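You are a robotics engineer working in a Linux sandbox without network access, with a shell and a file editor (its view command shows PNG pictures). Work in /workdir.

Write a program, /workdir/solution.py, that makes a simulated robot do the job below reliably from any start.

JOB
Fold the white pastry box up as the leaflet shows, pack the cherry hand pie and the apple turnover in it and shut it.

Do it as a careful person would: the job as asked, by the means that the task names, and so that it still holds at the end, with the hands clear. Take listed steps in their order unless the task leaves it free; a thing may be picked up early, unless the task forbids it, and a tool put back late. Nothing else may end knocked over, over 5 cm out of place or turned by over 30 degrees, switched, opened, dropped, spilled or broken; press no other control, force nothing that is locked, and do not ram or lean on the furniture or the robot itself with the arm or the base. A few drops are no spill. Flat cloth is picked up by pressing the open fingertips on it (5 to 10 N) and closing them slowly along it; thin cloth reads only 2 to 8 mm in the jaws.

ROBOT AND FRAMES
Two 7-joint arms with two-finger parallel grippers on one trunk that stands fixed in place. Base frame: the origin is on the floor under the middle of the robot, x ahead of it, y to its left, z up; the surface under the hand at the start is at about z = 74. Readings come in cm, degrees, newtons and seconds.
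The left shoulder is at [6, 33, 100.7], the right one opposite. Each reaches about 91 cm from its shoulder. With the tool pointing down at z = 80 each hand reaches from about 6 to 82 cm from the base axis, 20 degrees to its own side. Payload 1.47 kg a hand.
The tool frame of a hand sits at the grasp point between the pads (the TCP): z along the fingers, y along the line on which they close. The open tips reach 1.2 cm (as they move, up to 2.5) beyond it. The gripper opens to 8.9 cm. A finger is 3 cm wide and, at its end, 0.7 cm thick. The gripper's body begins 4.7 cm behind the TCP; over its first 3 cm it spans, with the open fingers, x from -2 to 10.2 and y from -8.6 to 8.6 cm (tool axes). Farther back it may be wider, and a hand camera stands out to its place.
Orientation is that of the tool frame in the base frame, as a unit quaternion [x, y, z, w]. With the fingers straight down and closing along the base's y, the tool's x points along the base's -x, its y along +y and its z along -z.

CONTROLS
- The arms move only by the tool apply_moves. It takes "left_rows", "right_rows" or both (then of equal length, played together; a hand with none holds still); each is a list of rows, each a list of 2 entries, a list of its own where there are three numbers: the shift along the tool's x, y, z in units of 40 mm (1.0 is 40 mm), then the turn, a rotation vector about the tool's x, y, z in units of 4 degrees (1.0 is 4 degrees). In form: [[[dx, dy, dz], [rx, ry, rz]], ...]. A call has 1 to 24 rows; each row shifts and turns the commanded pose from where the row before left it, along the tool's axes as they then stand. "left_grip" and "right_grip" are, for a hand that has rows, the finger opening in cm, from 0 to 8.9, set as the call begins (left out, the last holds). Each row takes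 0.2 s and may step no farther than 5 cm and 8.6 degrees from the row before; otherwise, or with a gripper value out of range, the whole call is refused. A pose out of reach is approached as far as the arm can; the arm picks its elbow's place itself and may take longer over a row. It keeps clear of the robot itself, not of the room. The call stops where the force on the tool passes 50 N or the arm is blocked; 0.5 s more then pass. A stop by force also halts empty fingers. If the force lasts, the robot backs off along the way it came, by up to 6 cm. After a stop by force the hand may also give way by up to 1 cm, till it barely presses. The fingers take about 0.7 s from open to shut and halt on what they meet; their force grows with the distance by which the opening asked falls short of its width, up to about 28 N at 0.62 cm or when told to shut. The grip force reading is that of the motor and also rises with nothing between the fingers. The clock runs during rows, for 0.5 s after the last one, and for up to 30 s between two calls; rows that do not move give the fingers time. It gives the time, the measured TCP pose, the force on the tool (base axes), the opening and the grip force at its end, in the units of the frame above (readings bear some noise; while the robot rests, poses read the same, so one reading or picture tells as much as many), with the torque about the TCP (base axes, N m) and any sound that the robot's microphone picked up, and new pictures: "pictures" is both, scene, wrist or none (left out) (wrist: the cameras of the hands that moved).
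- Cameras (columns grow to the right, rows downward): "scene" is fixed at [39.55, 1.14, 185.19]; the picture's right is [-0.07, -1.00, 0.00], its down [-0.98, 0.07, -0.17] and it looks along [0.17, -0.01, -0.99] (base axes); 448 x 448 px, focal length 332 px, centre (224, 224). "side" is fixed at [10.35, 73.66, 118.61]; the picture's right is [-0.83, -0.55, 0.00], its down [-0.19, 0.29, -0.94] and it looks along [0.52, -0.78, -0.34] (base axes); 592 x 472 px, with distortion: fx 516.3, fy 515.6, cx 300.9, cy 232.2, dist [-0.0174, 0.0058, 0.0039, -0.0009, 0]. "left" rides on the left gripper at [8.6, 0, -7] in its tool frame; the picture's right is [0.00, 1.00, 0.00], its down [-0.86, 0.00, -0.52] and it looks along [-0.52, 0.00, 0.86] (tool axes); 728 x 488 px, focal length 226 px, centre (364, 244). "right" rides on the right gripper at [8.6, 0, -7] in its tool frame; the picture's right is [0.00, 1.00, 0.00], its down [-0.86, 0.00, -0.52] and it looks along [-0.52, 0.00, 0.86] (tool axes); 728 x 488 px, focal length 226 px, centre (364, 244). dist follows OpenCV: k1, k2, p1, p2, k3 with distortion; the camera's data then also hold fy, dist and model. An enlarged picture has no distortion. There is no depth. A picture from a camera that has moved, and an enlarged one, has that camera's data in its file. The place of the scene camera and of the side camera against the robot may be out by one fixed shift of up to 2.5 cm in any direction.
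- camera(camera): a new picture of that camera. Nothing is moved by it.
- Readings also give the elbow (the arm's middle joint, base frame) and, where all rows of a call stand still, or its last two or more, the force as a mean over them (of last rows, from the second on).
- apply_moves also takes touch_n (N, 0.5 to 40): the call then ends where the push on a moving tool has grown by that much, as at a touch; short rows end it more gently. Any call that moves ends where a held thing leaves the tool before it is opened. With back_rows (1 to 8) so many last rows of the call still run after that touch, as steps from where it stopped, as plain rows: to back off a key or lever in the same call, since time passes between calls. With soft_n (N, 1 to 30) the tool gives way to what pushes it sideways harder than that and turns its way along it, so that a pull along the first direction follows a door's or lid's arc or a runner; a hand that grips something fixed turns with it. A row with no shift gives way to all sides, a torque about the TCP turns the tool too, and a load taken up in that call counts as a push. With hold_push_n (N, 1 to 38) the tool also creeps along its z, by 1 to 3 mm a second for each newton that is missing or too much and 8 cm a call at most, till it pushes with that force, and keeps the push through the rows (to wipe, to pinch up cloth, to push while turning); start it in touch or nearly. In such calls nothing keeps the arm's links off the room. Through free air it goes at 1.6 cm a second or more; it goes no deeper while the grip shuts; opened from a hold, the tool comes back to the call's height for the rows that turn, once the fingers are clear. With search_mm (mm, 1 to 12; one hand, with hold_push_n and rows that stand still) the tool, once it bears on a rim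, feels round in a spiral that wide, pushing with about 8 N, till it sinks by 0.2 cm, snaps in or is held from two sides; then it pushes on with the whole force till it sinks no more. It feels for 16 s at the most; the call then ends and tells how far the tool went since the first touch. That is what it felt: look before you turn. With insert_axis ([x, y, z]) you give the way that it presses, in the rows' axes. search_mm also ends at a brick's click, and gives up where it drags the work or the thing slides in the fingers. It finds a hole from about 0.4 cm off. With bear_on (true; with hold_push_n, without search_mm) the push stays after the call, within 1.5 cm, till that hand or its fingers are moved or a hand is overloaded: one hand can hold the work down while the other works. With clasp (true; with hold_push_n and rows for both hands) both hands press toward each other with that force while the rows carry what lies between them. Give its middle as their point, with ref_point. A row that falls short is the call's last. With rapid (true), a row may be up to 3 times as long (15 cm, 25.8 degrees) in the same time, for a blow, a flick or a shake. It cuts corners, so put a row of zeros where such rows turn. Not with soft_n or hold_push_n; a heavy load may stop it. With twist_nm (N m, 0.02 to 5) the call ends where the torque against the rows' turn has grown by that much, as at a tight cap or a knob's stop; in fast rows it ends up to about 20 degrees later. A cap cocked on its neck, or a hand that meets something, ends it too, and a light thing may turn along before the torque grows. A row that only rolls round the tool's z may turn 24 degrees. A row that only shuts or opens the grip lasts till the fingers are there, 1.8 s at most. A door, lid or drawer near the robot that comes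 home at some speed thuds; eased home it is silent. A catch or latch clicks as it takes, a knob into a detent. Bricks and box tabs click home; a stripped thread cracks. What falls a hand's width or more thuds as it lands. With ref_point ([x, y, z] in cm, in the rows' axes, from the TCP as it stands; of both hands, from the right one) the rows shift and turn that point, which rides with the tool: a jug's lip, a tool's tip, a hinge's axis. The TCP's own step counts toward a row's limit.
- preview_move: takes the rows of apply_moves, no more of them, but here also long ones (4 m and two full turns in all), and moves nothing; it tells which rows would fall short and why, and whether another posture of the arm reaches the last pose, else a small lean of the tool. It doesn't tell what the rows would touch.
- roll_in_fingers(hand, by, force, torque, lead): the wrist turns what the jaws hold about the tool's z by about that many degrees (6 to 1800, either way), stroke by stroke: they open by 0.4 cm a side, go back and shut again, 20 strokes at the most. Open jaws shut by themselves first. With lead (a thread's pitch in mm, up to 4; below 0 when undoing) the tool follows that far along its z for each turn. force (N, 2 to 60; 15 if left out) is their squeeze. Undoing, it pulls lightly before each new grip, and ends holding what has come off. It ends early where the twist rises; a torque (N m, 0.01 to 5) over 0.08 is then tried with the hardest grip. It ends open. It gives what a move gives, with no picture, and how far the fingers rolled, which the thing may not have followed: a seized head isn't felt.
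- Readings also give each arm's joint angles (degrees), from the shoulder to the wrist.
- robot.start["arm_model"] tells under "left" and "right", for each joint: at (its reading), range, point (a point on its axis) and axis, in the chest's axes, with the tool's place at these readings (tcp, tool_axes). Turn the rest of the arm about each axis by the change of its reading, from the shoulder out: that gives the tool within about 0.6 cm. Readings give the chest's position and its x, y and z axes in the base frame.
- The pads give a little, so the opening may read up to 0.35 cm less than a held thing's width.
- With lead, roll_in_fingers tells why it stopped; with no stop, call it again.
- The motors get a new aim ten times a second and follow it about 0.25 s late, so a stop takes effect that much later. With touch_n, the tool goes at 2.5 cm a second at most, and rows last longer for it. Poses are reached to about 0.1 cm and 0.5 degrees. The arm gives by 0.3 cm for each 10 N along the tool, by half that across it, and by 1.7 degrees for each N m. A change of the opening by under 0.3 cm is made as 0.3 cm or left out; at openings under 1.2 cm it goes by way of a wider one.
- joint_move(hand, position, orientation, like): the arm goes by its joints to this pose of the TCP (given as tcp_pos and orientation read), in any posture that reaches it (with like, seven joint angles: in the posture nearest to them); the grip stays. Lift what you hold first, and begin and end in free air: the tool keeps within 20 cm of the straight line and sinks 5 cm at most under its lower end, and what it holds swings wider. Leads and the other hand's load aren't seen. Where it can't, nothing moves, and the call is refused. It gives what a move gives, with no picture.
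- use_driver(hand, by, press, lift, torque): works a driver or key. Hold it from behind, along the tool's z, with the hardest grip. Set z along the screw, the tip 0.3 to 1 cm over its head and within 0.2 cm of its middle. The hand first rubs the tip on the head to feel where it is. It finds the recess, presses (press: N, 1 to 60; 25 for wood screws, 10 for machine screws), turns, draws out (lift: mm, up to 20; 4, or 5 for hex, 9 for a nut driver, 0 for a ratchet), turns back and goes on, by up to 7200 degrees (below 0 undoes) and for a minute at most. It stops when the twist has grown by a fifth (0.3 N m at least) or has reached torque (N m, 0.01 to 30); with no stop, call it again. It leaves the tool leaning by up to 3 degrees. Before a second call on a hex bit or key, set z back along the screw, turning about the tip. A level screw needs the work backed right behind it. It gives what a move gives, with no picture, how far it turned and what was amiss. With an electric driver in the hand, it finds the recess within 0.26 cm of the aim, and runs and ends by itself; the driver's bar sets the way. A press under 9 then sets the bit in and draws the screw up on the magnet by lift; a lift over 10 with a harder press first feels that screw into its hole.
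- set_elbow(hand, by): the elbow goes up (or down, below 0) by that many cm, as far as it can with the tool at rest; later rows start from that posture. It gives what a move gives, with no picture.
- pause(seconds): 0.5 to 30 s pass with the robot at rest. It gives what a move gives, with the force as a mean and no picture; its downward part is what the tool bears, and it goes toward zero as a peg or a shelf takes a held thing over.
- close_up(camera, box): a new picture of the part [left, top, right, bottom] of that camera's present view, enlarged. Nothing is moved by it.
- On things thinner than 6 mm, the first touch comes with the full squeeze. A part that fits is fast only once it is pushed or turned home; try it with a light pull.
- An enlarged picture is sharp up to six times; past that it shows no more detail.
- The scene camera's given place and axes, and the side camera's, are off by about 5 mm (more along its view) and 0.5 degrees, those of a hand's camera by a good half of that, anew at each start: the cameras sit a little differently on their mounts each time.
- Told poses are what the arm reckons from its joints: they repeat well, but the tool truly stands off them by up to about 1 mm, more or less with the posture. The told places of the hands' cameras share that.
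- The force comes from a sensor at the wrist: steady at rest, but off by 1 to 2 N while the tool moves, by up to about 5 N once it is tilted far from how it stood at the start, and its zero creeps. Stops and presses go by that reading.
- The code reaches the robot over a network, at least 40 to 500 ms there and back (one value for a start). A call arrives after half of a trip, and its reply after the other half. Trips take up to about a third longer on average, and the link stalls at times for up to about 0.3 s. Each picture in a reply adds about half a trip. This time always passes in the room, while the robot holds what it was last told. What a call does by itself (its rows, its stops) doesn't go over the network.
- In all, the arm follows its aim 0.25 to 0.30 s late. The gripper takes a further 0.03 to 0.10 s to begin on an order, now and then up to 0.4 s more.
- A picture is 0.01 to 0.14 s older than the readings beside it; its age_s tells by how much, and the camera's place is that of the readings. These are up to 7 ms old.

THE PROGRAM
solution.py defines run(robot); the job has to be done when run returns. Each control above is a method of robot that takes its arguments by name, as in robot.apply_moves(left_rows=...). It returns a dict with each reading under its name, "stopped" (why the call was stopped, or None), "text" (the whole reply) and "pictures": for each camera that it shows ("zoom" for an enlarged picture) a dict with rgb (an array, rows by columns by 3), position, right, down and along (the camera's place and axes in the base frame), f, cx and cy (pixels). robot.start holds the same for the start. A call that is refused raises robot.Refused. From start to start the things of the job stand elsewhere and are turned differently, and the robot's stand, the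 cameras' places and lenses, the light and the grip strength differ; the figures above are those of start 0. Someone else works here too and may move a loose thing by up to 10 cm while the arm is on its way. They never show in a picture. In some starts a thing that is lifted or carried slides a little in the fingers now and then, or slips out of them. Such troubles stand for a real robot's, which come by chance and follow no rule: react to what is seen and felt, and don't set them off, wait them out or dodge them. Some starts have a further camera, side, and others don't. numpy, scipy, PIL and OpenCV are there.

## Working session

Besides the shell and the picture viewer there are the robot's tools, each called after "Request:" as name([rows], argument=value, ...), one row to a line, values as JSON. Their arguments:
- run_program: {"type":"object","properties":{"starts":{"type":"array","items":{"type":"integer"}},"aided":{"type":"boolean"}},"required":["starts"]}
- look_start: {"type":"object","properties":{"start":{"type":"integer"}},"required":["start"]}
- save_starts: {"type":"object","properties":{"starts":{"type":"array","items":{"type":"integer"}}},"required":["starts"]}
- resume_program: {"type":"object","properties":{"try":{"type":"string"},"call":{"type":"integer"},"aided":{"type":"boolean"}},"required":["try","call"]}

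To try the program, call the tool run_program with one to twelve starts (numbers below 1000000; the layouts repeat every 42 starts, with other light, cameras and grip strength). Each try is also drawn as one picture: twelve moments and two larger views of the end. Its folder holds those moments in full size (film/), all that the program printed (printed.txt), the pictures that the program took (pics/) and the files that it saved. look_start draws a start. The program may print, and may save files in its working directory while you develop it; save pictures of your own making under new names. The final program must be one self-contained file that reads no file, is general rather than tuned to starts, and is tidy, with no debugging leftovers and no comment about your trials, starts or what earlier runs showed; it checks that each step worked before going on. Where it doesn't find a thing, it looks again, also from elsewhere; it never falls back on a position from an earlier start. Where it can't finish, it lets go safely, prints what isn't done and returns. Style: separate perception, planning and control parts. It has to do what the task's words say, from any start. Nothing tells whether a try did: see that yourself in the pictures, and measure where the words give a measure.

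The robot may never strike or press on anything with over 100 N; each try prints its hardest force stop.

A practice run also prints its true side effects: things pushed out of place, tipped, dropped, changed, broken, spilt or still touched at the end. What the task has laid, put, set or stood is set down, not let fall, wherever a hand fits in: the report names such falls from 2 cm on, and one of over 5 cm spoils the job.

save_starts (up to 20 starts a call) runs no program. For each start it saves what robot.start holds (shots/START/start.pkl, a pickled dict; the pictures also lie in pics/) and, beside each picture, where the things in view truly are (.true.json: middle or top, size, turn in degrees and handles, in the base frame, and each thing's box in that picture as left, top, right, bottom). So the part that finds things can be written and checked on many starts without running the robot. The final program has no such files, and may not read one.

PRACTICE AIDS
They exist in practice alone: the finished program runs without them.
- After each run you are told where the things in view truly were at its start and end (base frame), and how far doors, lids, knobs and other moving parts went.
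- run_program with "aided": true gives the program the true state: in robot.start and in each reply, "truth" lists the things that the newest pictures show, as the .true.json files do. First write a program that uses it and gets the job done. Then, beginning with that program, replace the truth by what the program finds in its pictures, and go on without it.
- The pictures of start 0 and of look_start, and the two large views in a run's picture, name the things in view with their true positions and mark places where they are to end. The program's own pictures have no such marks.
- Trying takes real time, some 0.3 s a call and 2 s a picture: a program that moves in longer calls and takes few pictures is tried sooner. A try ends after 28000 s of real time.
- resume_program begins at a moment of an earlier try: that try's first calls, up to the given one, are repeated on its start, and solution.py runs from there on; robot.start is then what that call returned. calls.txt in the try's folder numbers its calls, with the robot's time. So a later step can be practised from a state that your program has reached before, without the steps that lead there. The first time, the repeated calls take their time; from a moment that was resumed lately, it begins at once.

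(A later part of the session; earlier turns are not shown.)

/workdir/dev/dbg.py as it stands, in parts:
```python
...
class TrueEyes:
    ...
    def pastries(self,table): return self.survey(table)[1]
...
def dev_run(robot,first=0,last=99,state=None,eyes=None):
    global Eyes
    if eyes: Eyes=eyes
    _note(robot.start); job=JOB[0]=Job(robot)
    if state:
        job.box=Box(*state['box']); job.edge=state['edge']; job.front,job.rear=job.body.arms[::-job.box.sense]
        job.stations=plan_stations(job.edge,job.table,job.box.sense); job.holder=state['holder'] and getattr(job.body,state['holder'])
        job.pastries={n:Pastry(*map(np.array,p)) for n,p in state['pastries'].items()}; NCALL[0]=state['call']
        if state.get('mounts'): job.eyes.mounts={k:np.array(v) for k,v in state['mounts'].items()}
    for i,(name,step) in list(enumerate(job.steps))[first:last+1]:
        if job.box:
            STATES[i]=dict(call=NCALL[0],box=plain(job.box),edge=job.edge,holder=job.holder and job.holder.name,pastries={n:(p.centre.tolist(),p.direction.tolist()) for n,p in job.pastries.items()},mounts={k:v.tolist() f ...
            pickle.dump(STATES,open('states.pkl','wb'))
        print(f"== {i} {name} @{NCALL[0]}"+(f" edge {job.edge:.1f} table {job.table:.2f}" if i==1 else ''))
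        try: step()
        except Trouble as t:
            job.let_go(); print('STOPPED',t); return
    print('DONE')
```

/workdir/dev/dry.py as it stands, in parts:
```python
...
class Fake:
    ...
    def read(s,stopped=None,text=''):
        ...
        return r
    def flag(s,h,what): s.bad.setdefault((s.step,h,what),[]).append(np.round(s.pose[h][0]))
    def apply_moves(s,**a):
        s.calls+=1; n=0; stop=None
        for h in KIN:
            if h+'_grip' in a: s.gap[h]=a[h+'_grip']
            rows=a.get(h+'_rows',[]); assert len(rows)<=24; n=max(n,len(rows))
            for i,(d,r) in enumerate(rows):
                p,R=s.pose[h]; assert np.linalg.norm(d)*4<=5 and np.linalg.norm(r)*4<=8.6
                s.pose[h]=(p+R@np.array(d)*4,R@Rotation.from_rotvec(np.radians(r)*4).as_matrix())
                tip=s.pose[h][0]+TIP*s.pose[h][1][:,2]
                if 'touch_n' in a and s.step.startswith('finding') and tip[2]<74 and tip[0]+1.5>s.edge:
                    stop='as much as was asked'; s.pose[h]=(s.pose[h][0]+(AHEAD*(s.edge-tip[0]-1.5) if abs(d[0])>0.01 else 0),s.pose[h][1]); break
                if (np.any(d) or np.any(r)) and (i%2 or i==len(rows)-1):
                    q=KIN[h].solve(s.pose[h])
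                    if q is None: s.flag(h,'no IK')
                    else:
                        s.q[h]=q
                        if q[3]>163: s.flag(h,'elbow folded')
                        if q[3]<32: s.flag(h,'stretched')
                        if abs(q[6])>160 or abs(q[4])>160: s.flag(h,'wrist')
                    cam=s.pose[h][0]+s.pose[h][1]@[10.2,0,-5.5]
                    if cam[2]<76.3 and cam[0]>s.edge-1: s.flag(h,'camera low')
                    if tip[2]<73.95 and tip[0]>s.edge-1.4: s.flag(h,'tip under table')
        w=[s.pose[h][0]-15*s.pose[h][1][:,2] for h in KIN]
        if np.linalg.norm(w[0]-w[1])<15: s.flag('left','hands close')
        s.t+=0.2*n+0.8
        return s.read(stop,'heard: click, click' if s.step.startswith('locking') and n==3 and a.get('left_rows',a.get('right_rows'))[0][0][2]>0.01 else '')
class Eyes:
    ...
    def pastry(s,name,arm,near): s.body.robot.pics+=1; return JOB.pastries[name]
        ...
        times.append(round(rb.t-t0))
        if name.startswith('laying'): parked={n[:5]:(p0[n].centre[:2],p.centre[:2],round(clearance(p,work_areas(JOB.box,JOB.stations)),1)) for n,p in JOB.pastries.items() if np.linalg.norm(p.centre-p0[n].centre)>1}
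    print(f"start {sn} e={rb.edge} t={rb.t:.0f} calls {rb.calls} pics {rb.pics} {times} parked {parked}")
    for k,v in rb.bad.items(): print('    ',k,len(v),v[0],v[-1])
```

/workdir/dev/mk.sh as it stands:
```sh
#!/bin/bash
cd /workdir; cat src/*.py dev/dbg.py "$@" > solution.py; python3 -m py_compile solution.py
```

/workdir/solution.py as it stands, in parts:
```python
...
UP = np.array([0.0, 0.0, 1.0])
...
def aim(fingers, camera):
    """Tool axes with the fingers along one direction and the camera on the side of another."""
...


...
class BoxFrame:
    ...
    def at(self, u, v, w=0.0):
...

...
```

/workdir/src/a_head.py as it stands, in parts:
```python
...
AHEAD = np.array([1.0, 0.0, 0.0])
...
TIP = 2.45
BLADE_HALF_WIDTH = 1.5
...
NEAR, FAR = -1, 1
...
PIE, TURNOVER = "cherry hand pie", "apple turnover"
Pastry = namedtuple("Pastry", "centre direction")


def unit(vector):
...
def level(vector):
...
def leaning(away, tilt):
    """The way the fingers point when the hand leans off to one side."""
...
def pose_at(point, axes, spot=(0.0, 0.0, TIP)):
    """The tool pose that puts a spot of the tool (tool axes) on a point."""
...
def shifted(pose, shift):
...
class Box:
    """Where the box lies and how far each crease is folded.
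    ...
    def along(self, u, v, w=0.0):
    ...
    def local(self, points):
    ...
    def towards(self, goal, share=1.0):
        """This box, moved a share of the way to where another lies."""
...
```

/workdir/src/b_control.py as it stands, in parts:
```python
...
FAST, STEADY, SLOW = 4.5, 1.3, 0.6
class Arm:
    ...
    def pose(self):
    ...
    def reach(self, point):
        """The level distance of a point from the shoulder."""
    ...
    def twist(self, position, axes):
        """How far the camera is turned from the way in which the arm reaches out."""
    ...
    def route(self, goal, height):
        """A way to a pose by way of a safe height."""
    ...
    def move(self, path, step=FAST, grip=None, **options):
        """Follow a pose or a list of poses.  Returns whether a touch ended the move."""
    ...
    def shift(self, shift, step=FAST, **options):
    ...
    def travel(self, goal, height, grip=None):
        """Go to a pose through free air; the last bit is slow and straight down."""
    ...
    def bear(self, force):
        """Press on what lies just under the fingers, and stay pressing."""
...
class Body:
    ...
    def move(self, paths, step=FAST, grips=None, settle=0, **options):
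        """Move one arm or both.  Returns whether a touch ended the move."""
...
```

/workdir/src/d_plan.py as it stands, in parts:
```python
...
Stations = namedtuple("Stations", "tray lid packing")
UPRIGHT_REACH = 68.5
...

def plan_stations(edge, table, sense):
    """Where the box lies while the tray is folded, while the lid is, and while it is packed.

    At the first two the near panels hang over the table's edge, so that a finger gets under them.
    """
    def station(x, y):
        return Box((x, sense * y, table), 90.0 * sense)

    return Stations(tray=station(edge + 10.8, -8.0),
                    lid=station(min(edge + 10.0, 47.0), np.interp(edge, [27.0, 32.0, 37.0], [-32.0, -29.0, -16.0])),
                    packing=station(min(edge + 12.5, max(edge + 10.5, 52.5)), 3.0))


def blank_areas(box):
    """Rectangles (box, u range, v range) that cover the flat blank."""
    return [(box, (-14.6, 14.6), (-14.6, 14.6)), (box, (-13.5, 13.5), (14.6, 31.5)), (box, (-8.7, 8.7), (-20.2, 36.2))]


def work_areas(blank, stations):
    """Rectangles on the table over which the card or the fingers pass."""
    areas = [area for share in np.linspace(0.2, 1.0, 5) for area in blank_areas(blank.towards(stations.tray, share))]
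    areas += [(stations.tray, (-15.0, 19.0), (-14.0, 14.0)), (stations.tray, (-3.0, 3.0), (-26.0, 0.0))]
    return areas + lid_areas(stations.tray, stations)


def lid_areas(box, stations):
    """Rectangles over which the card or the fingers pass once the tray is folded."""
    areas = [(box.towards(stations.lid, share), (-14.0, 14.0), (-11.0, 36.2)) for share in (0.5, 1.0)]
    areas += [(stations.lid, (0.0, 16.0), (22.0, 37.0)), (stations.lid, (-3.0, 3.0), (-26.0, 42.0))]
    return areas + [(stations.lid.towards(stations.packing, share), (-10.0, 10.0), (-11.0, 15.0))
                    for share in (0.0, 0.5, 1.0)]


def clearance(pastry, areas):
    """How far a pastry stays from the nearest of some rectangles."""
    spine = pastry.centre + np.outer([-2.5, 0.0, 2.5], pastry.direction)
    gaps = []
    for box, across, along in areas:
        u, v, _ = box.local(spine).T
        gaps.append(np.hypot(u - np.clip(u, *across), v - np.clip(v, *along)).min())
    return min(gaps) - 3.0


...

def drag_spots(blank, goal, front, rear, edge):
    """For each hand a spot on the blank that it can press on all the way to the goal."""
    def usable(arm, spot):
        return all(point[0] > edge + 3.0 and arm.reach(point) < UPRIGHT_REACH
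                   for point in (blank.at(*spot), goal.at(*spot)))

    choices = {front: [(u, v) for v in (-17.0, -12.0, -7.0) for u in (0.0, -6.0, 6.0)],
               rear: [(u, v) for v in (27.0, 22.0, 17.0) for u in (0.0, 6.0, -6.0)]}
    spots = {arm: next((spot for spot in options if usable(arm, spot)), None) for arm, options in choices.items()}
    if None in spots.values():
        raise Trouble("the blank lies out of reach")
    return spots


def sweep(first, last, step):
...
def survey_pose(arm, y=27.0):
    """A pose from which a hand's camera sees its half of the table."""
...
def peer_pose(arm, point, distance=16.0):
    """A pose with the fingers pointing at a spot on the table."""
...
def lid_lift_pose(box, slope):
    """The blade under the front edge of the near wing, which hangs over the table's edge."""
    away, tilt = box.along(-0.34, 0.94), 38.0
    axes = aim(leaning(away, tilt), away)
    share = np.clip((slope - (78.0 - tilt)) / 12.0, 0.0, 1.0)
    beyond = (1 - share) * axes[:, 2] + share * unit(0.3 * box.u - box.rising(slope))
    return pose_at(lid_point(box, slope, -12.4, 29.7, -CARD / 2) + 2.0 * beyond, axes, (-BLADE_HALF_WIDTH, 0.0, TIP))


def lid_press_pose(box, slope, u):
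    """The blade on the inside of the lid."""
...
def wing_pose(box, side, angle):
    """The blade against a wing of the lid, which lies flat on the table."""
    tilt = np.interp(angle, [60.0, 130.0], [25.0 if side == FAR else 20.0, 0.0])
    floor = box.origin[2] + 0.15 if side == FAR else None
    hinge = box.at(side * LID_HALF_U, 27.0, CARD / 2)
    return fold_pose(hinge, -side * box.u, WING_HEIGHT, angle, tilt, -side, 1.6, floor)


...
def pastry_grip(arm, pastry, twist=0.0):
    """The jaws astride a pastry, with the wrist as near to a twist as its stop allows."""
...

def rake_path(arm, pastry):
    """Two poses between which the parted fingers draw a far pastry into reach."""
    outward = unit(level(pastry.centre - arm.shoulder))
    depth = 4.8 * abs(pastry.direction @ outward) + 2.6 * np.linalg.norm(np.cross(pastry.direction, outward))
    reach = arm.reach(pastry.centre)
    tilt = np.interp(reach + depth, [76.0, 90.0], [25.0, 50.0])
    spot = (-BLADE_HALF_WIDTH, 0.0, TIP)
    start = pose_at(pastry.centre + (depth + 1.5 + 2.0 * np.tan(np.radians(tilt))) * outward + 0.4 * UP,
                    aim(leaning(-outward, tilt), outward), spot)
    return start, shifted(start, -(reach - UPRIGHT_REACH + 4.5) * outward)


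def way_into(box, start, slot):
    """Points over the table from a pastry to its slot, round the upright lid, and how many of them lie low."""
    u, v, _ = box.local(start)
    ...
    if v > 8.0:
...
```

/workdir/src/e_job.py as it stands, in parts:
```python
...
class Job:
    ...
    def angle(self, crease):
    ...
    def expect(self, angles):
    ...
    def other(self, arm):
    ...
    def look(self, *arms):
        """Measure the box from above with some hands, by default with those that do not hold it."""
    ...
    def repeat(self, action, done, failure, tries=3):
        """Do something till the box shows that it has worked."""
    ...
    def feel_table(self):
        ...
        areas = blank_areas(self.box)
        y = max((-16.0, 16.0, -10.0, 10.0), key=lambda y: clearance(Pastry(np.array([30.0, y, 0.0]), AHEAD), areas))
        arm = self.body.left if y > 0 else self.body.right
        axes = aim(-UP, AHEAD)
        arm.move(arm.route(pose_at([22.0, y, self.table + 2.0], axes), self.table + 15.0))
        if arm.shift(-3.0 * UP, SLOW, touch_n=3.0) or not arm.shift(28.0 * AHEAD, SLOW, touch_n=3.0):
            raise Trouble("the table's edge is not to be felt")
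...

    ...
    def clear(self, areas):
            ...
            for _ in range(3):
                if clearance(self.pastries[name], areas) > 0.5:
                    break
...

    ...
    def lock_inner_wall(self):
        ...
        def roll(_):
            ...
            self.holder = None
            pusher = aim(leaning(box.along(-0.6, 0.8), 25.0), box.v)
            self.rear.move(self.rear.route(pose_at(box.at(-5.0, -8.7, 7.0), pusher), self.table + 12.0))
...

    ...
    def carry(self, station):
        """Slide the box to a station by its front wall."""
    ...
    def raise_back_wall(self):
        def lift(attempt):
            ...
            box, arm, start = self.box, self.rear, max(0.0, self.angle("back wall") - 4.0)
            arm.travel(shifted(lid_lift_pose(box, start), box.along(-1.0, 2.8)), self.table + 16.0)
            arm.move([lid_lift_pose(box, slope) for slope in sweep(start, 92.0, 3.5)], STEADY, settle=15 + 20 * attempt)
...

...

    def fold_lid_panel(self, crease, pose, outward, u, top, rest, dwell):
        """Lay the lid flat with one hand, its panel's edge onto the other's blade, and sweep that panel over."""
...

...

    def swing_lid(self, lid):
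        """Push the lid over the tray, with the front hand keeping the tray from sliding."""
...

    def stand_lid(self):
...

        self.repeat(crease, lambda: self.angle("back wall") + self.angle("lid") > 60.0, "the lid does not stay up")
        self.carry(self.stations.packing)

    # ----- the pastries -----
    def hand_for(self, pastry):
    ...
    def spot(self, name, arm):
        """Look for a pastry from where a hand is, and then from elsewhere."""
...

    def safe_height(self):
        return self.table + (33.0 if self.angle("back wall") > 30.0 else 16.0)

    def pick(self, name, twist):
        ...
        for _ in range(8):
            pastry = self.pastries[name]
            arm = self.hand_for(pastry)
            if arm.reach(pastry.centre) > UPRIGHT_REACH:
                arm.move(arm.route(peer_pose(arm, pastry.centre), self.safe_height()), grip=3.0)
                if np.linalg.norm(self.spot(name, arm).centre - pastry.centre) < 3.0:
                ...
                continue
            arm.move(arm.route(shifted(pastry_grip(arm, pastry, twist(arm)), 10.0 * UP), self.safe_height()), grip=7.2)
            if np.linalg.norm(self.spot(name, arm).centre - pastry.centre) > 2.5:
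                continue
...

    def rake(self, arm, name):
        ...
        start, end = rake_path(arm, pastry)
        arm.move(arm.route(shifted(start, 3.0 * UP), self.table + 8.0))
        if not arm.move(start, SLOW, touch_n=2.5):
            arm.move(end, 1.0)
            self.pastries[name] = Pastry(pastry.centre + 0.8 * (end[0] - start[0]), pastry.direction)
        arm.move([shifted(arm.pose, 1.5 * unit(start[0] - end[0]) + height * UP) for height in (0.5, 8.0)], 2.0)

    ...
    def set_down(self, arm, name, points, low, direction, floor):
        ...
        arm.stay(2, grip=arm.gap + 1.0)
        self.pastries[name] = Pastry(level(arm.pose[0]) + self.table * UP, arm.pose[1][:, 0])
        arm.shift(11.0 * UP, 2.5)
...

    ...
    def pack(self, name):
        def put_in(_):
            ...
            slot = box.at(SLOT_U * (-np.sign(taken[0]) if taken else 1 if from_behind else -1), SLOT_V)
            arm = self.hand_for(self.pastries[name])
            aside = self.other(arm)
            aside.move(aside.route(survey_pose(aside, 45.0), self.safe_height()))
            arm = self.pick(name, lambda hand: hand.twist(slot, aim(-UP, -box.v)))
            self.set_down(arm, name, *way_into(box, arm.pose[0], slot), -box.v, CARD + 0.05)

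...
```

```bash
cd /workdir && python3 - <<'EOF'
import re
def sub(f,a,b,n=1):
    s=open(f).read(); assert s.count(a)>=1,(f,a); open(f,'w').write(s.replace(a,b))
P='src/d_plan.py'; J='src/e_job.py'
s=open(P).read()
a=s.index('def plan_stations'); b=s.index('def clearance')
s=s[:a]+'''def plan_stations(edge, table, sense):
    """Where the box lies while the tray is folded, while the lid is lifted, and from then on.

    At the first two the near panels hang over the table's edge, so that a finger
    gets under them.  The nearer the edge is, the farther the lid has to lie from
    the shoulder of the hand that lifts it.
    """
    def station(x, y):
        return Box((x, sense * y, table), 90.0 * sense)

    return Stations(tray=station(edge + 10.8, np.interp(edge, [27.0, 42.0], [-1.0, -8.0])),
                    lid=station(edge + 9.8, np.interp(edge, [27.0, 32.0, 37.0, 42.0], [-37.0, -33.0, -25.0, -12.0])),
                    packing=station(edge + np.interp(edge, [34.0, 42.0], [12.5, 10.2]),
                                    np.interp(edge, [27.0, 42.0], [-10.0, 3.0])))


def blank_areas(box):
    """Rectangles (box, u range, v range) that cover the flat blank."""
    return [(box, (-14.6, 14.6), (-14.6, 14.6)), (box, (-13.5, 13.5), (14.6, 31.5)), (box, (-8.7, 8.7), (-20.2, 36.2))]


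def work_areas(blank, stations):
    """Rectangles on the table over which the card or the fingers pass."""
    areas = [area for share in np.linspace(0.2, 1.0, 5) for area in blank_areas(blank.towards(stations.tray, share))]
    areas += [(stations.tray, (-15.0, 19.0), (-14.0, 14.0)), (stations.tray, (-3.0, 3.0), (-26.0, 0.0))]
    return areas + lid_areas(stations.tray, stations)


def lid_areas(box, stations):
    """Rectangles over which the card or the fingers pass once the tray is folded."""
    places = [box.towards(stations.lid, 0.5), stations.lid, stations.lid.towards(stations.packing, 0.5), stations.packing]
    areas = [area for place in places
             for area in ((place, (-9.5, 9.5), (-11.0, 36.2)), (place, (-13.5, 13.5), (15.0, 31.5)))]
    return areas + [(stations.packing, (0.0, 16.0), (25.0, 36.0)), (stations.packing, (-3.0, 3.0), (-26.0, 43.0))]


'''+s[b:]
s=s.replace("[25.0 if side == FAR else 20.0, 0.0]","[22.0, 0.0]")
open(P,'w').write(s)
sub(J,"arm = self.body.left if y > 0 else self.body.right\n        axes = aim(-UP, AHEAD)\n","arm, axes = self.body.right if y > 0 else self.body.left, aim(-UP, AHEAD)\n")
sub(J,"y = max((-16.0, 16.0, -10.0, 10.0), key=lambda y: clearance(Pastry(np.array([30.0, y, 0.0]), AHEAD), areas))","y = max((-2.0, 2.0, -10.0, 10.0, -18.0, 18.0),\n                key=lambda y: min(8.0, clearance(Pastry(np.array([30.0, y, 0.0]), AHEAD), areas)))")
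sub(J,"        arm.move(arm.route(pose_at([22.0, y, self.table + 2.0], axes), self.table + 15.0))\n","        aside = self.other(arm)\n        self.body.move({arm: arm.route(pose_at([22.0, y, self.table + 2.0], axes), self.table + 15.0),\n                        aside: aside.route(survey_pose(aside, 35.0), self.table + 15.0)})\n")
s=open(J).read()
a=s.index('    def fold_lid_panel'); b=s.index('    def swing_lid')
s=s[:a]+'''    def fold_lid_panel(self, crease, pose, approach, u, top, rest, dwell):
        """Lay the lid flat with one hand, its panel's edge onto the other's blade, and sweep that panel over."""
        if self.holder:
            self.look(*self.body.arms)
        box, slope = self.box, self.angle("back wall")
        start = max(26.0, self.angle(crease) - 10.0)
        self.front.move(self.front.route(lid_press_pose(box, slope + 15.0, u), self.table + 16.0))
        if slope > 14.0:
            self.front.move([lid_press_pose(box, angle, u) for angle in sweep(slope + 15.0, 14.0, 8.0)], STEADY)
        self.rear.travel(shifted(pose(box, start), box.along(*approach, 0.3)), self.table + 14.0)
        self.rear.move(pose(box, start), 1.0)
        self.front.move([lid_press_pose(box, angle, u) for angle in sweep(14.0, 3.0, 4.0)], 0.4)
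        self.front.bear(15.0)
        self.rear.move([pose(box, angle) for angle in sweep(start, top, 6.0)], 1.0, settle=dwell)
        self.rear.move([pose(box, angle) for angle in sweep(top, rest - 25.0, 10.0)], 1.5)
        self.rear.shift(13.0 * UP + 1.5 * unit(box.along(*approach)))
        self.front.move([lid_press_pose(box, angle, u) for angle in sweep(8.0, 40.0, 8.0)], STEADY)
        self.expect({crease: rest, "back wall": 0.75 * slope})
        self.look()

    def fold_lid(self):
        def fold_wing(side, approach):
            def fold(attempt):
                self.fold_lid_panel(WING[side], lambda box, angle: wing_pose(box, side, angle), approach,
                                    -2.0 * side, 172.0, 95.0, 8 + 15 * attempt)

            self.repeat(fold, lambda: self.angle(WING[side]) > 87.0, f"the {WING[side]} does not stay up")

        def fold_flap(attempt):
            self.fold_lid_panel("flap", flap_pose, (0.0, 3.0), 0.0, 108.0 + 10.0 * attempt, 60.0, 4)

        fold_wing(NEAR, (-2.5, 0.0))
        self.carry(self.stations.packing)
        fold_wing(FAR, (0.7, 7.0))
        self.repeat(fold_flap, lambda: self.angle("flap") > 48.0, "the flap does not stay up")

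'''+s[b:]
s=s.replace('''"the lid does not stay up")
        self.carry(self.stations.packing)
''','''"the lid does not stay up")
''')
s=s.replace('''    def safe_height(self):
        return self.table + (33.0 if self.angle("back wall") > 30.0 else 16.0)
''','''    def height_over(self, point):
        """The height at which a hand may go to a point."""
        by_lid = self.angle("back wall") > 30.0 and np.linalg.norm(level(point - self.box.at(0.0, 5.0))) < 22.0
        return self.table + (33.0 if by_lid else 12.0)
''')
s=s.replace("arm.move(arm.route(peer_pose(arm, pastry.centre), self.safe_height()), grip=3.0)","arm.move(arm.route(peer_pose(arm, pastry.centre), self.table + 12.0), grip=3.0)")
s=s.replace("            arm.move(arm.route(shifted(pastry_grip(arm, pastry, twist(arm)), 10.0 * UP), self.safe_height()), grip=7.2)\n","            above = shifted(pastry_grip(arm, pastry, twist(arm)), 10.0 * UP)\n            arm.move(arm.route(above, self.height_over(pastry.centre)), grip=7.2)\n")
s=s.replace('''            arm = self.hand_for(self.pastries[name])
            aside = self.other(arm)
            aside.move(aside.route(survey_pose(aside, 45.0), self.safe_height()))
''','''            self.body.move({hand: hand.route(survey_pose(hand, 38.0), self.table + 33.0) for hand in self.body.arms})
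''')
open(J,'w').write(s)
sub('dev/dry.py',"if q[3]>163: s.flag(h,'elbow folded')","if q[3]>168: s.flag(h,'elbow folded')")
sub('dev/dry.py',"append(np.round(s.pose[h][0]))","append(np.round(np.r_[s.pose[h][0],s.q[h][3],s.q[h][6]]))")
sub('dev/dry.py',"cam[2]<76.3","cam[2]<75.2")
sub('dev/dry.py',"print('    ',k,len(v),v[0],v[-1])","print('    ',k[0][:22],*k[1:],len(v),v[0],v[-1],'max q4',max(x[3] for x in v))")
sub('dev/dry.py',"w[0]-w[1])<15","w[0]-w[1])<13")
EOF
(python3 dev/dry.py 4 18 9 0 1 2 3 6 8 10 > /tmp/d1.txt 2>&1 &) ; python3 dev/dry.py 5 7 11 12 13 14 15 16 17 19; sleep 3; cat /tmp/d1.txt
```

```text
start 5 e=37 t=681 calls 275 pics 61 [40, 12, 84, 66, 56, 48, 87, 113, 43, 38, 41, 52] parked {}
     raising the back wall left elbow folded 1 [ 31.   7.  91. 169. 105.] [ 31.   7.  91. 169. 105.] max q4 169.0
start 7 e=32 t=661 calls 265 pics 59 [41, 12, 84, 66, 56, 48, 88, 114, 44, 28, 28, 52] parked {}
     raising the back wall left no IK 11 [ 28.   1.  79. 157.  66.] [ 29.  -6.  85. 143.  73.] max q4 164.0
     raising the back wall left wrist 3 [ 28.   1.  73. 164. 172.] [ 29. -20.  94. 132. 162.] max q4 164.0
start 11 e=35 t=670 calls 271 pics 60 [40, 13, 84, 66, 56, 48, 88, 114, 43, 38, 29, 52] parked {}
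     raising the back wall left elbow folded 1 [ 29.   4.  91. 169. 112.] [ 29.   4.  91. 169. 112.] max q4 169.0
start 12 e=32 t=683 calls 277 pics 61 [40, 33, 84, 66, 56, 48, 88, 114, 44, 29, 28, 52] parked {'cherr': (array([54., 34.]), array([55., 40.]), np.float64(2.8))}
     raising the back wall left no IK 11 [ 28.   1.  79. 157.  66.] [ 29.  -6.  85. 143.  73.] max q4 164.0
     raising the back wall left wrist 3 [ 28.   1.  73. 164. 172.] [ 29. -20.  94. 132. 162.] max q4 164.0
start 13 e=32 t=688 calls 278 pics 61 [41, 37, 84, 66, 56, 48, 88, 114, 44, 30, 27, 52] parked {'apple': (array([ 47., -21.]), array([ 59., -28.]), np.float64(3.3))}
     raising the back wall left no IK 11 [ 28.   1.  79. 157.  66.] [ 29.  -6.  85. 143.  73.] max q4 164.0
     raising the back wall left wrist 3 [ 28.   1.  73. 164. 172.] [ 29. -20.  94. 132. 162.] max q4 164.0
start 14 e=38 t=675 calls 273 pics 60 [45, 16, 84, 66, 56, 48, 86, 113, 43, 28, 39, 52] parked {}
     raising the back wall left elbow folded 1 [ 32.  10.  91. 170. 100.] [ 32.  10.  91. 170. 100.] max q4 170.0
start 15 e=37 t=679 calls 275 pics 61 [40, 12, 84, 66, 56, 48, 87, 113, 43, 38, 39, 52] parked {}
     raising the back wall left elbow folded 1 [ 31.   7.  91. 169. 105.] [ 31.   7.  91. 169. 105.] max q4 169.0
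start 16 e=41 t=683 calls 279 pics 61 [45, 36, 84, 66, 56, 48, 85, 112, 43, 26, 30, 52] parked {'cherr': (array([66., 23.]), array([68., 30.]), np.float64(2.6))}
     raising the back wall right elbow folded 2 [ 35. -18.  85. 169.  67.] [ 35. -18.  91. 168.  84.] max q4 169.0
     folding the lid's wing right stretched 1 [ 67. -36.  88.  31.  -3.] [ 67. -36.  88.  31.  -3.] max q4 31.0
start 17 e=35 t=684 calls 278 pics 61 [40, 35, 84, 66, 56, 48, 88, 114, 43, 29, 30, 52] parked {'cherr': (array([55., 39.]), array([56., 42.]), np.float64(2.8))}
     raising the back wall left elbow folded 1 [ 29.   4.  91. 169. 112.] [ 29.   4.  91. 169. 112.] max q4 169.0
start 19 e=33 t=670 calls 270 pics 60 [40, 14, 84, 66, 56, 48, 88, 114, 43, 25, 40, 52] parked {}
     raising the back wall right no IK 2 [ 30.  -1.  73. 151.  14.] [ 30.   0.  75. 151.  14.] max q4 151.0
start 4 e=36.5 t=673 calls 270 pics 60 [41, 13, 84, 66, 56, 48, 87, 114, 43, 28, 40, 52] parked {}
     raising the back wall left elbow folded 1 [ 30.   7.  91. 169. 107.] [ 30.   7.  91. 169. 107.] max q4 169.0
start 18 e=27 t=663 calls 265 pics 59 [40, 12, 84, 66, 56, 48, 90, 114, 44, 27, 31, 52] parked {}
     turning the ears in left elbow folded 3 [ 25.  12.  79. 168.  56.] [ 27.  13.  79. 168.  50.] max q4 169.0
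     locking the inner wall right wrist 7 [ 32.   9.  83. 144. 161.] [ 32.   9.  81. 143. 168.] max q4 144.0
     raising the back wall right no IK 24 [ 23.   3.  86. 164. 141.] [ 21.   5.  85. 147. 145.] max q4 164.0
     raising the back wall right wrist 7 [ 24.  15.  90. 148. 161.] [ 21.   5.  91. 168. 167.] max q4 168.0
     raising the back wall right elbow folded 1 [ 21.   5.  91. 168. 167.] [ 21.   5.  91. 168. 167.] max q4 168.0
start 9 e=42 t=695 calls 285 pics 62 [45, 36, 84, 66, 56, 48, 84, 112, 43, 40, 29, 52] parked {'apple': (array([ 57., -18.]), array([ 67., -32.]), np.float64(2.7))}
     folding the lid's wing left no IK 1 [68. 37. 88. 78.  2.] [68. 37. 88. 78.  2.] max q4 78.0
start 0 e=37 t=667 calls 267 pics 59 [41, 18, 84, 66, 56, 48, 87, 113, 43, 29, 30, 52] parked {}
     raising the back wall left elbow folded 1 [ 31.   7.  91. 169. 105.] [ 31.   7.  91. 169. 105.] max q4 169.0
start 1 e=41 t=685 calls 278 pics 61 [45, 16, 84, 66, 56, 48, 85, 112, 43, 35, 43, 52] parked {}
     raising the back wall left elbow folded 2 [ 35.  18.  85. 169.  67.] [ 35.  18.  91. 168.  84.] max q4 169.0
     folding the lid's wing left stretched 1 [67. 36. 88. 31. -3.] [67. 36. 88. 31. -3.] max q4 31.0
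     packing the apple turn right no IK 5 [ 92. -37.  82.  65.  -0.] [ 92. -37.  77.  65.  -0.] max q4 65.0
start 2 e=40 t=676 calls 272 pics 60 [46, 12, 84, 66, 56, 48, 85, 112, 43, 40, 31, 52] parked {}
     raising the back wall right elbow folded 2 [ 34. -15.  85. 169.  69.] [ 34. -15.  91. 169.  90.] max q4 169.0
     packing the cherry han left no IK 6 [96. 31. 82. 58.  0.] [95. 31. 77. 58.  0.] max q4 58.0
     packing the cherry han left stretched 1 [93. 31. 77. 31.  0.] [93. 31. 77. 31.  0.] max q4 31.0
start 3 e=39 t=695 calls 284 pics 62 [45, 33, 84, 66, 56, 48, 86, 112, 43, 28, 41, 52] parked {'cherr': (array([63., 39.]), array([63., 46.]), np.float64(4.1))}
     raising the back wall left elbow folded 2 [ 33.  13.  85. 169.  70.] [ 33.  13.  91. 170.  95.] max q4 170.0
     packing the apple turn right no IK 6 [ 94. -29.  82.  62.  -0.] [ 92. -29.  77.  62.  -0.] max q4 62.0
start 6 e=32 t=666 calls 267 pics 59 [40, 15, 84, 66, 56, 48, 88, 114, 44, 30, 28, 52] parked {}
     raising the back wall left no IK 11 [ 28.   1.  79. 157.  66.] [ 29.  -6.  85. 143.  73.] max q4 164.0
     raising the back wall left wrist 3 [ 28.   1.  73. 164. 172.] [ 29. -20.  94. 132. 162.] max q4 164.0
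start 8 e=32 t=680 calls 277 pics 61 [41, 32, 84, 66, 56, 48, 88, 114, 44, 28, 27, 52] parked {'apple': (array([ 55., -31.]), array([ 59., -32.]), np.float64(3.4))}
     raising the back wall left no IK 11 [ 28.   1.  79. 157.  66.] [ 29.  -6.  85. 143.  73.] max q4 164.0
     raising the back wall left wrist 3 [ 28.   1.  73. 164. 172.] [ 29. -20.  94. 132. 162.] max q4 164.0
start 10 e=30 t=695 calls 284 pics 62 [41, 35, 84, 66, 56, 48, 89, 114, 44, 28, 39, 52] parked {'cherr': (array([61., 32.]), array([61., 36.]), np.float64(2.5))}
     raising the back wall left no IK 17 [ 26.  -1.  79. 154.  60.] [ 24.  -2.  85. 143.  94.] max q4 154.0
     raising the back wall left wrist 4 [ 27. -18.  93. 138. 165.] [ 27. -18.  93. 138. 165.] max q4 138.0
```

```bash
cd /workdir && python3 - <<'EOF'
def sub(f,a,b):
    s=open(f).read(); assert s.count(a)>=1,(f,a); open(f,'w').write(s.replace(a,b))
H='src/a_head.py'; P='src/d_plan.py'; J='src/e_job.py'
sub(H,'''Pastry = namedtuple("Pastry", "centre direction")
''','''ARC = np.radians(np.linspace(0.0, 180.0, 13))
OUTLINES = {PIE: np.stack([4.65 * np.cos(ARC), 4.9 * np.sin(ARC) - 2.45], axis=1),
            TURNOVER: np.array([(4.75, -2.0), (0.4, 2.55), (-0.4, 2.55), (-4.75, -2.0), (-4.4, -2.55), (4.4, -2.55)])}
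''')
s=open(H).read().rstrip('\n')+'''


class Pastry(namedtuple("Pastry", "name centre direction")):
    """A pastry on the table; its straight side runs along `direction`, with the rest of it to the left."""

    @property
    def outline(self):
        return self.centre + OUTLINES[self.name] @ np.array([self.direction, np.cross(UP, self.direction)])


'''
open(H,'w').write(s)
sub(P,'''    def station(x, y):
        return Box((x, sense * y, table), 90.0 * sense)
''','''    def station(x, y, heading=90.0):
        return Box((x, sense * y, table), sense * heading)
''')
sub(P,'''[12.5, 10.2]),
                                    np.interp(edge, [27.0, 42.0], [-10.0, 3.0])))''','''[12.5, 10.5]),
                                    np.interp(edge, [27.0, 42.0], [-10.0, 3.0]),
                                    np.interp(edge, [36.0, 42.0], [90.0, 95.0])))''')
s=open(P).read()
a=s.index('def clearance'); b=s.index('def drag_spots')
s=s[:a]+'''def clearance(points, areas):
    """How far some points stay from the nearest of some rectangles."""
    gaps = []
    for box, across, along in areas:
        u, v, _ = box.local(points).T
        gaps.append(np.hypot(u - np.clip(u, *across), v - np.clip(v, *along)).min())
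    return min(gaps)


def parking_spot(arm, pastry, areas, edge):
    """The nearest spot in reach that is clear of the work and of the things at the back of the table."""
    spots = [Pastry(pastry.name, np.array([edge + depth, arm.side * y, pastry.centre[2]]),
                    np.array([0.0, np.copysign(1.0, pastry.direction[1]), 0.0]))
             for depth in np.arange(8.0, 33.1, 1.0) for y in np.arange(20.0, 50.1, 2.0)]
    return max((spot for spot in spots if arm.reach(spot.centre) < UPRIGHT_REACH - 0.5),
               key=lambda spot: (min(clearance(spot.outline, areas), 3.5), -np.linalg.norm(spot.centre - pastry.centre)))


'''+s[b:]
a=s.index('def rake_path'); b=s.index('def way_into')
s=s[:a]+'''def rake_path(arm, pastry):
    """Two poses between which the parted fingers draw a far pastry into reach."""
    outward = unit(level(pastry.centre - arm.shoulder))
    behind = pastry.centre + (np.max((pastry.outline - pastry.centre) @ outward) + 1.4) * outward
    tilt = np.interp(arm.reach(behind), [75.0, 86.0, 90.0], [25.0, 48.0, 60.0])
    start = pose_at(behind + 0.7 * UP, aim(leaning(-outward, tilt), outward), (-BLADE_HALF_WIDTH, 0.0, TIP))
    return start, shifted(start, -(arm.reach(pastry.centre) - UPRIGHT_REACH + 5.0) * outward)


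'''+s[b:]
s=s.replace('''    axes = aim(leaning(away, tilt), away)
    share''','''    axes = aim(leaning(away, tilt), -away)
    share''').replace("+ 2.0 * beyond, axes, (-BLADE_HALF_WIDTH, 0.0, TIP))","+ 2.0 * beyond, axes, (BLADE_HALF_WIDTH, 0.0, TIP))")
open(P,'w').write(s)
sub(J,"clearance(Pastry(np.array([30.0, y, 0.0]), AHEAD), areas)","clearance([(x, y, 0.0) for x in range(22, 42, 4)], areas)")
sub(J,"clearance(self.pastries[name], areas) > 0.5","clearance(self.pastries[name].outline, areas) > 1.5")
sub(J,"Pastry(pastry.centre + 0.8 * (end[0] - start[0]), pastry.direction)","pastry._replace(centre=pastry.centre + 0.85 * (end[0] - start[0]))")
sub(J,"Pastry(level(arm.pose[0]) + self.table * UP, arm.pose[1][:, 0])","Pastry(name, level(arm.pose[0]) + self.table * UP, arm.pose[1][:, 0])")
sub(J,'''        pastry = self.pastries[name]
        u, v, _ = self.box.local(pastry.centre + np.outer([-4.5, 4.5], pastry.direction)).T
        return max(np.abs(u).max(), np.abs(v).max()) < 7.8
''','''        return np.abs(self.box.local(self.pastries[name].outline)[:, :2]).max() < 8.0
''')
sub(J,"box.along(-1.0, 2.8)), self.table + 16.0)","box.along(-1.0, 2.8)), self.table + 8.0 + 0.4 * start)")
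sub(J,"pusher = aim(leaning(box.along(-0.6, 0.8), 25.0), box.v)","pusher = aim(leaning(box.along(-0.6, 0.8), 25.0), -box.v)")
sub(J,"fold_wing(FAR, (0.7, 7.0))","fold_wing(FAR, (0.3, 7.0))")
sub(J,"shifted(start, 3.0 * UP), self.table + 8.0)","shifted(start, 2.5 * UP), self.table + 6.0)")
sub(J,"arm.move([shifted(arm.pose, 1.5 * unit(start[0] - end[0]) + height * UP) for height in (0.5, 8.0)], 2.0)","    arm.shift(1.5 * unit(start[0] - end[0]) + 0.5 * UP, 2.0)\n        arm.shift(4.0 * UP)")
sub('dev/dry.py',"Pastry(np.array","Pastry(n,np.array"); sub('dev/dry.py',"clearance(p,","clearance(p.outline,"); sub('dev/dry.py',"q[3]>168","q[3]>170")
sub('dev/dbg.py',"Pastry(np.array","Pastry(name,np.array"); sub('dev/dbg.py',"Pastry(*map","Pastry(n,*map")
EOF
(python3 dev/dry.py 4 18 9 0 1 2 3 6 8 10 > /tmp/d1.txt 2>&1 &) ; python3 dev/dry.py 12 13 14 16 17 19 | cut -c1-200; sleep 25; cut -c1-200 /tmp/d1.txt
```

```text
start 12 e=32 t=686 calls 278 pics 61 [40, 33, 84, 66, 56, 53, 87, 114, 44, 29, 28, 52] parked {'cherr': (array([54., 34.]), array([54., 40.]), np.float64(2.5))}
start 13 e=32 t=710 calls 291 pics 63 [41, 56, 84, 66, 56, 53, 87, 114, 44, 30, 27, 52] parked {'apple': (array([ 47., -21.]), array([ 60., -28.]), np.float64(4.8))}
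start 14 e=38 t=679 calls 275 pics 60 [45, 16, 84, 66, 56, 53, 84, 113, 43, 28, 39, 52] parked {}
     raising the back wall left wrist 2 [  34.   11.   73.  156. -161.] [  35.   10.   73.  153. -160.] max q4 156.0
     raising the back wall left elbow folded 1 [ 32.  10.  91. 170. -80.] [ 32.  10.  91. 170. -80.] max q4 170.0
start 16 e=41 t=687 calls 280 pics 61 [45, 36, 84, 66, 56, 53, 83, 112, 43, 26, 30, 52] parked {'cherr': (array([66., 23.]), array([71., 30.]), np.float64(3.8))}
start 17 e=35 t=667 calls 267 pics 59 [40, 15, 84, 66, 56, 53, 86, 114, 43, 28, 30, 52] parked {}
     raising the back wall left wrist 4 [  31.    6.   75.  154. -160.] [  32.    4.   73.  150. -163.] max q4 154.0
start 19 e=33 t=673 calls 272 pics 60 [40, 14, 84, 66, 56, 53, 87, 114, 43, 25, 40, 52] parked {}
     raising the back wall right wrist 3 [  29.   -2.   75.  152. -163.] [  29.   -2.   73.  151. -166.] max q4 152.0
start 4 e=36.5 t=676 calls 272 pics 60 [41, 13, 84, 66, 56, 53, 85, 114, 43, 28, 40, 52] parked {}
     raising the back wall left wrist 3 [  32.    8.   74.  155. -161.] [  33.    6.   73.  151. -161.] max q4 155.0
start 18 e=27 t=666 calls 266 pics 59 [40, 12, 84, 66, 56, 53, 88, 114, 44, 27, 31, 52] parked {}
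     raising the back wall right no IK 1 [ 24.  13.  89. 154.  14.] [ 24.  13.  89. 154.  14.] max q4 154.0
start 9 e=42 t=697 calls 287 pics 62 [45, 36, 84, 66, 56, 53, 82, 112, 43, 39, 29, 52] parked {'apple': (array([ 57., -18.]), array([ 68., -32.]), np.float64(5.2))}
start 0 e=37 t=670 calls 268 pics 59 [41, 18, 84, 66, 56, 53, 85, 113, 43, 29, 30, 52] parked {}
     raising the back wall left wrist 3 [  33.    9.   74.  155. -161.] [  34.    7.   73.  152. -161.] max q4 155.0
start 1 e=41 t=689 calls 281 pics 61 [45, 16, 84, 66, 56, 53, 83, 112, 43, 36, 42, 52] parked {}
start 2 e=40 t=679 calls 274 pics 60 [46, 12, 84, 66, 56, 53, 83, 112, 43, 40, 30, 52] parked {}
start 3 e=39 t=698 calls 286 pics 62 [45, 33, 84, 66, 56, 53, 84, 112, 43, 28, 41, 52] parked {'cherr': (array([63., 39.]), array([67., 44.]), np.float64(3.7))}
     raising the back wall left wrist 1 [  35.   14.   73.  157. -160.] [  35.   14.   73.  157. -160.] max q4 157.0
     raising the back wall left elbow folded 1 [ 33.  13.  91. 170. -85.] [ 33.  13.  91. 170. -85.] max q4 170.0
     packing the apple turn right no IK 1 [ 76. -30.  86. 109.   0.] [ 76. -30.  86. 109.   0.] max q4 109.0
start 6 e=32 t=670 calls 268 pics 59 [40, 15, 84, 66, 56, 53, 87, 114, 44, 30, 28, 52] parked {}
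start 8 e=32 t=684 calls 278 pics 61 [41, 32, 84, 66, 56, 53, 87, 114, 44, 28, 28, 52] parked {'apple': (array([ 55., -31.]), array([ 58., -34.]), np.float64(4.1))}
start 10 e=30 t=699 calls 286 pics 62 [41, 35, 84, 66, 56, 53, 87, 114, 44, 28, 39, 52] parked {'cherr': (array([61., 32.]), array([63., 34.]), np.float64(4.1))}
```

```bash
cd /workdir && python3 - <<'EOF'
def sub(f,a,b):
    s=open(f).read(); assert s.count(a)>=1,(f,a); open(f,'w').write(s.replace(a,b))
P='src/d_plan.py'
sub(P,'''    spots = [Pastry(pastry.name, np.array([edge + depth, arm.side * y, pastry.centre[2]]),
                    np.array([0.0, np.copysign(1.0, pastry.direction[1]), 0.0]))
             for depth in np.arange(8.0, 33.1, 1.0) for y in np.arange(20.0, 50.1, 2.0)]
    return max((spot for spot in spots if arm.reach(spot.centre) < UPRIGHT_REACH - 0.5),
               key=lambda spot: (min(clearance(spot.outline, areas), 3.5), -np.linalg.norm(spot.centre - pastry.centre)))
''','''    room = np.array([(x, y, 0.0) for x in (-2.6, 2.6) for y in (-4.8, 0.0, 4.8)])
    spots = [np.array([edge + depth, arm.side * y, pastry.centre[2]])
             for depth in np.arange(8.0, 33.1, 1.0) for y in np.arange(20.0, 50.1, 2.0)]
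    best = max((spot for spot in spots if arm.reach(spot) < UPRIGHT_REACH - 0.5),
               key=lambda spot: (min(clearance(spot + room, areas), 3.0), -np.linalg.norm(spot - pastry.centre)))
    return Pastry(pastry.name, best, np.cross(UP, AHEAD))
''')
EOF
cat > dev/aided.py <<'EOF'
def run(robot): dev_run(robot,eyes=TrueEyes)
EOF
dev/mk.sh dev/aided.py
```

```text
(no output)
```

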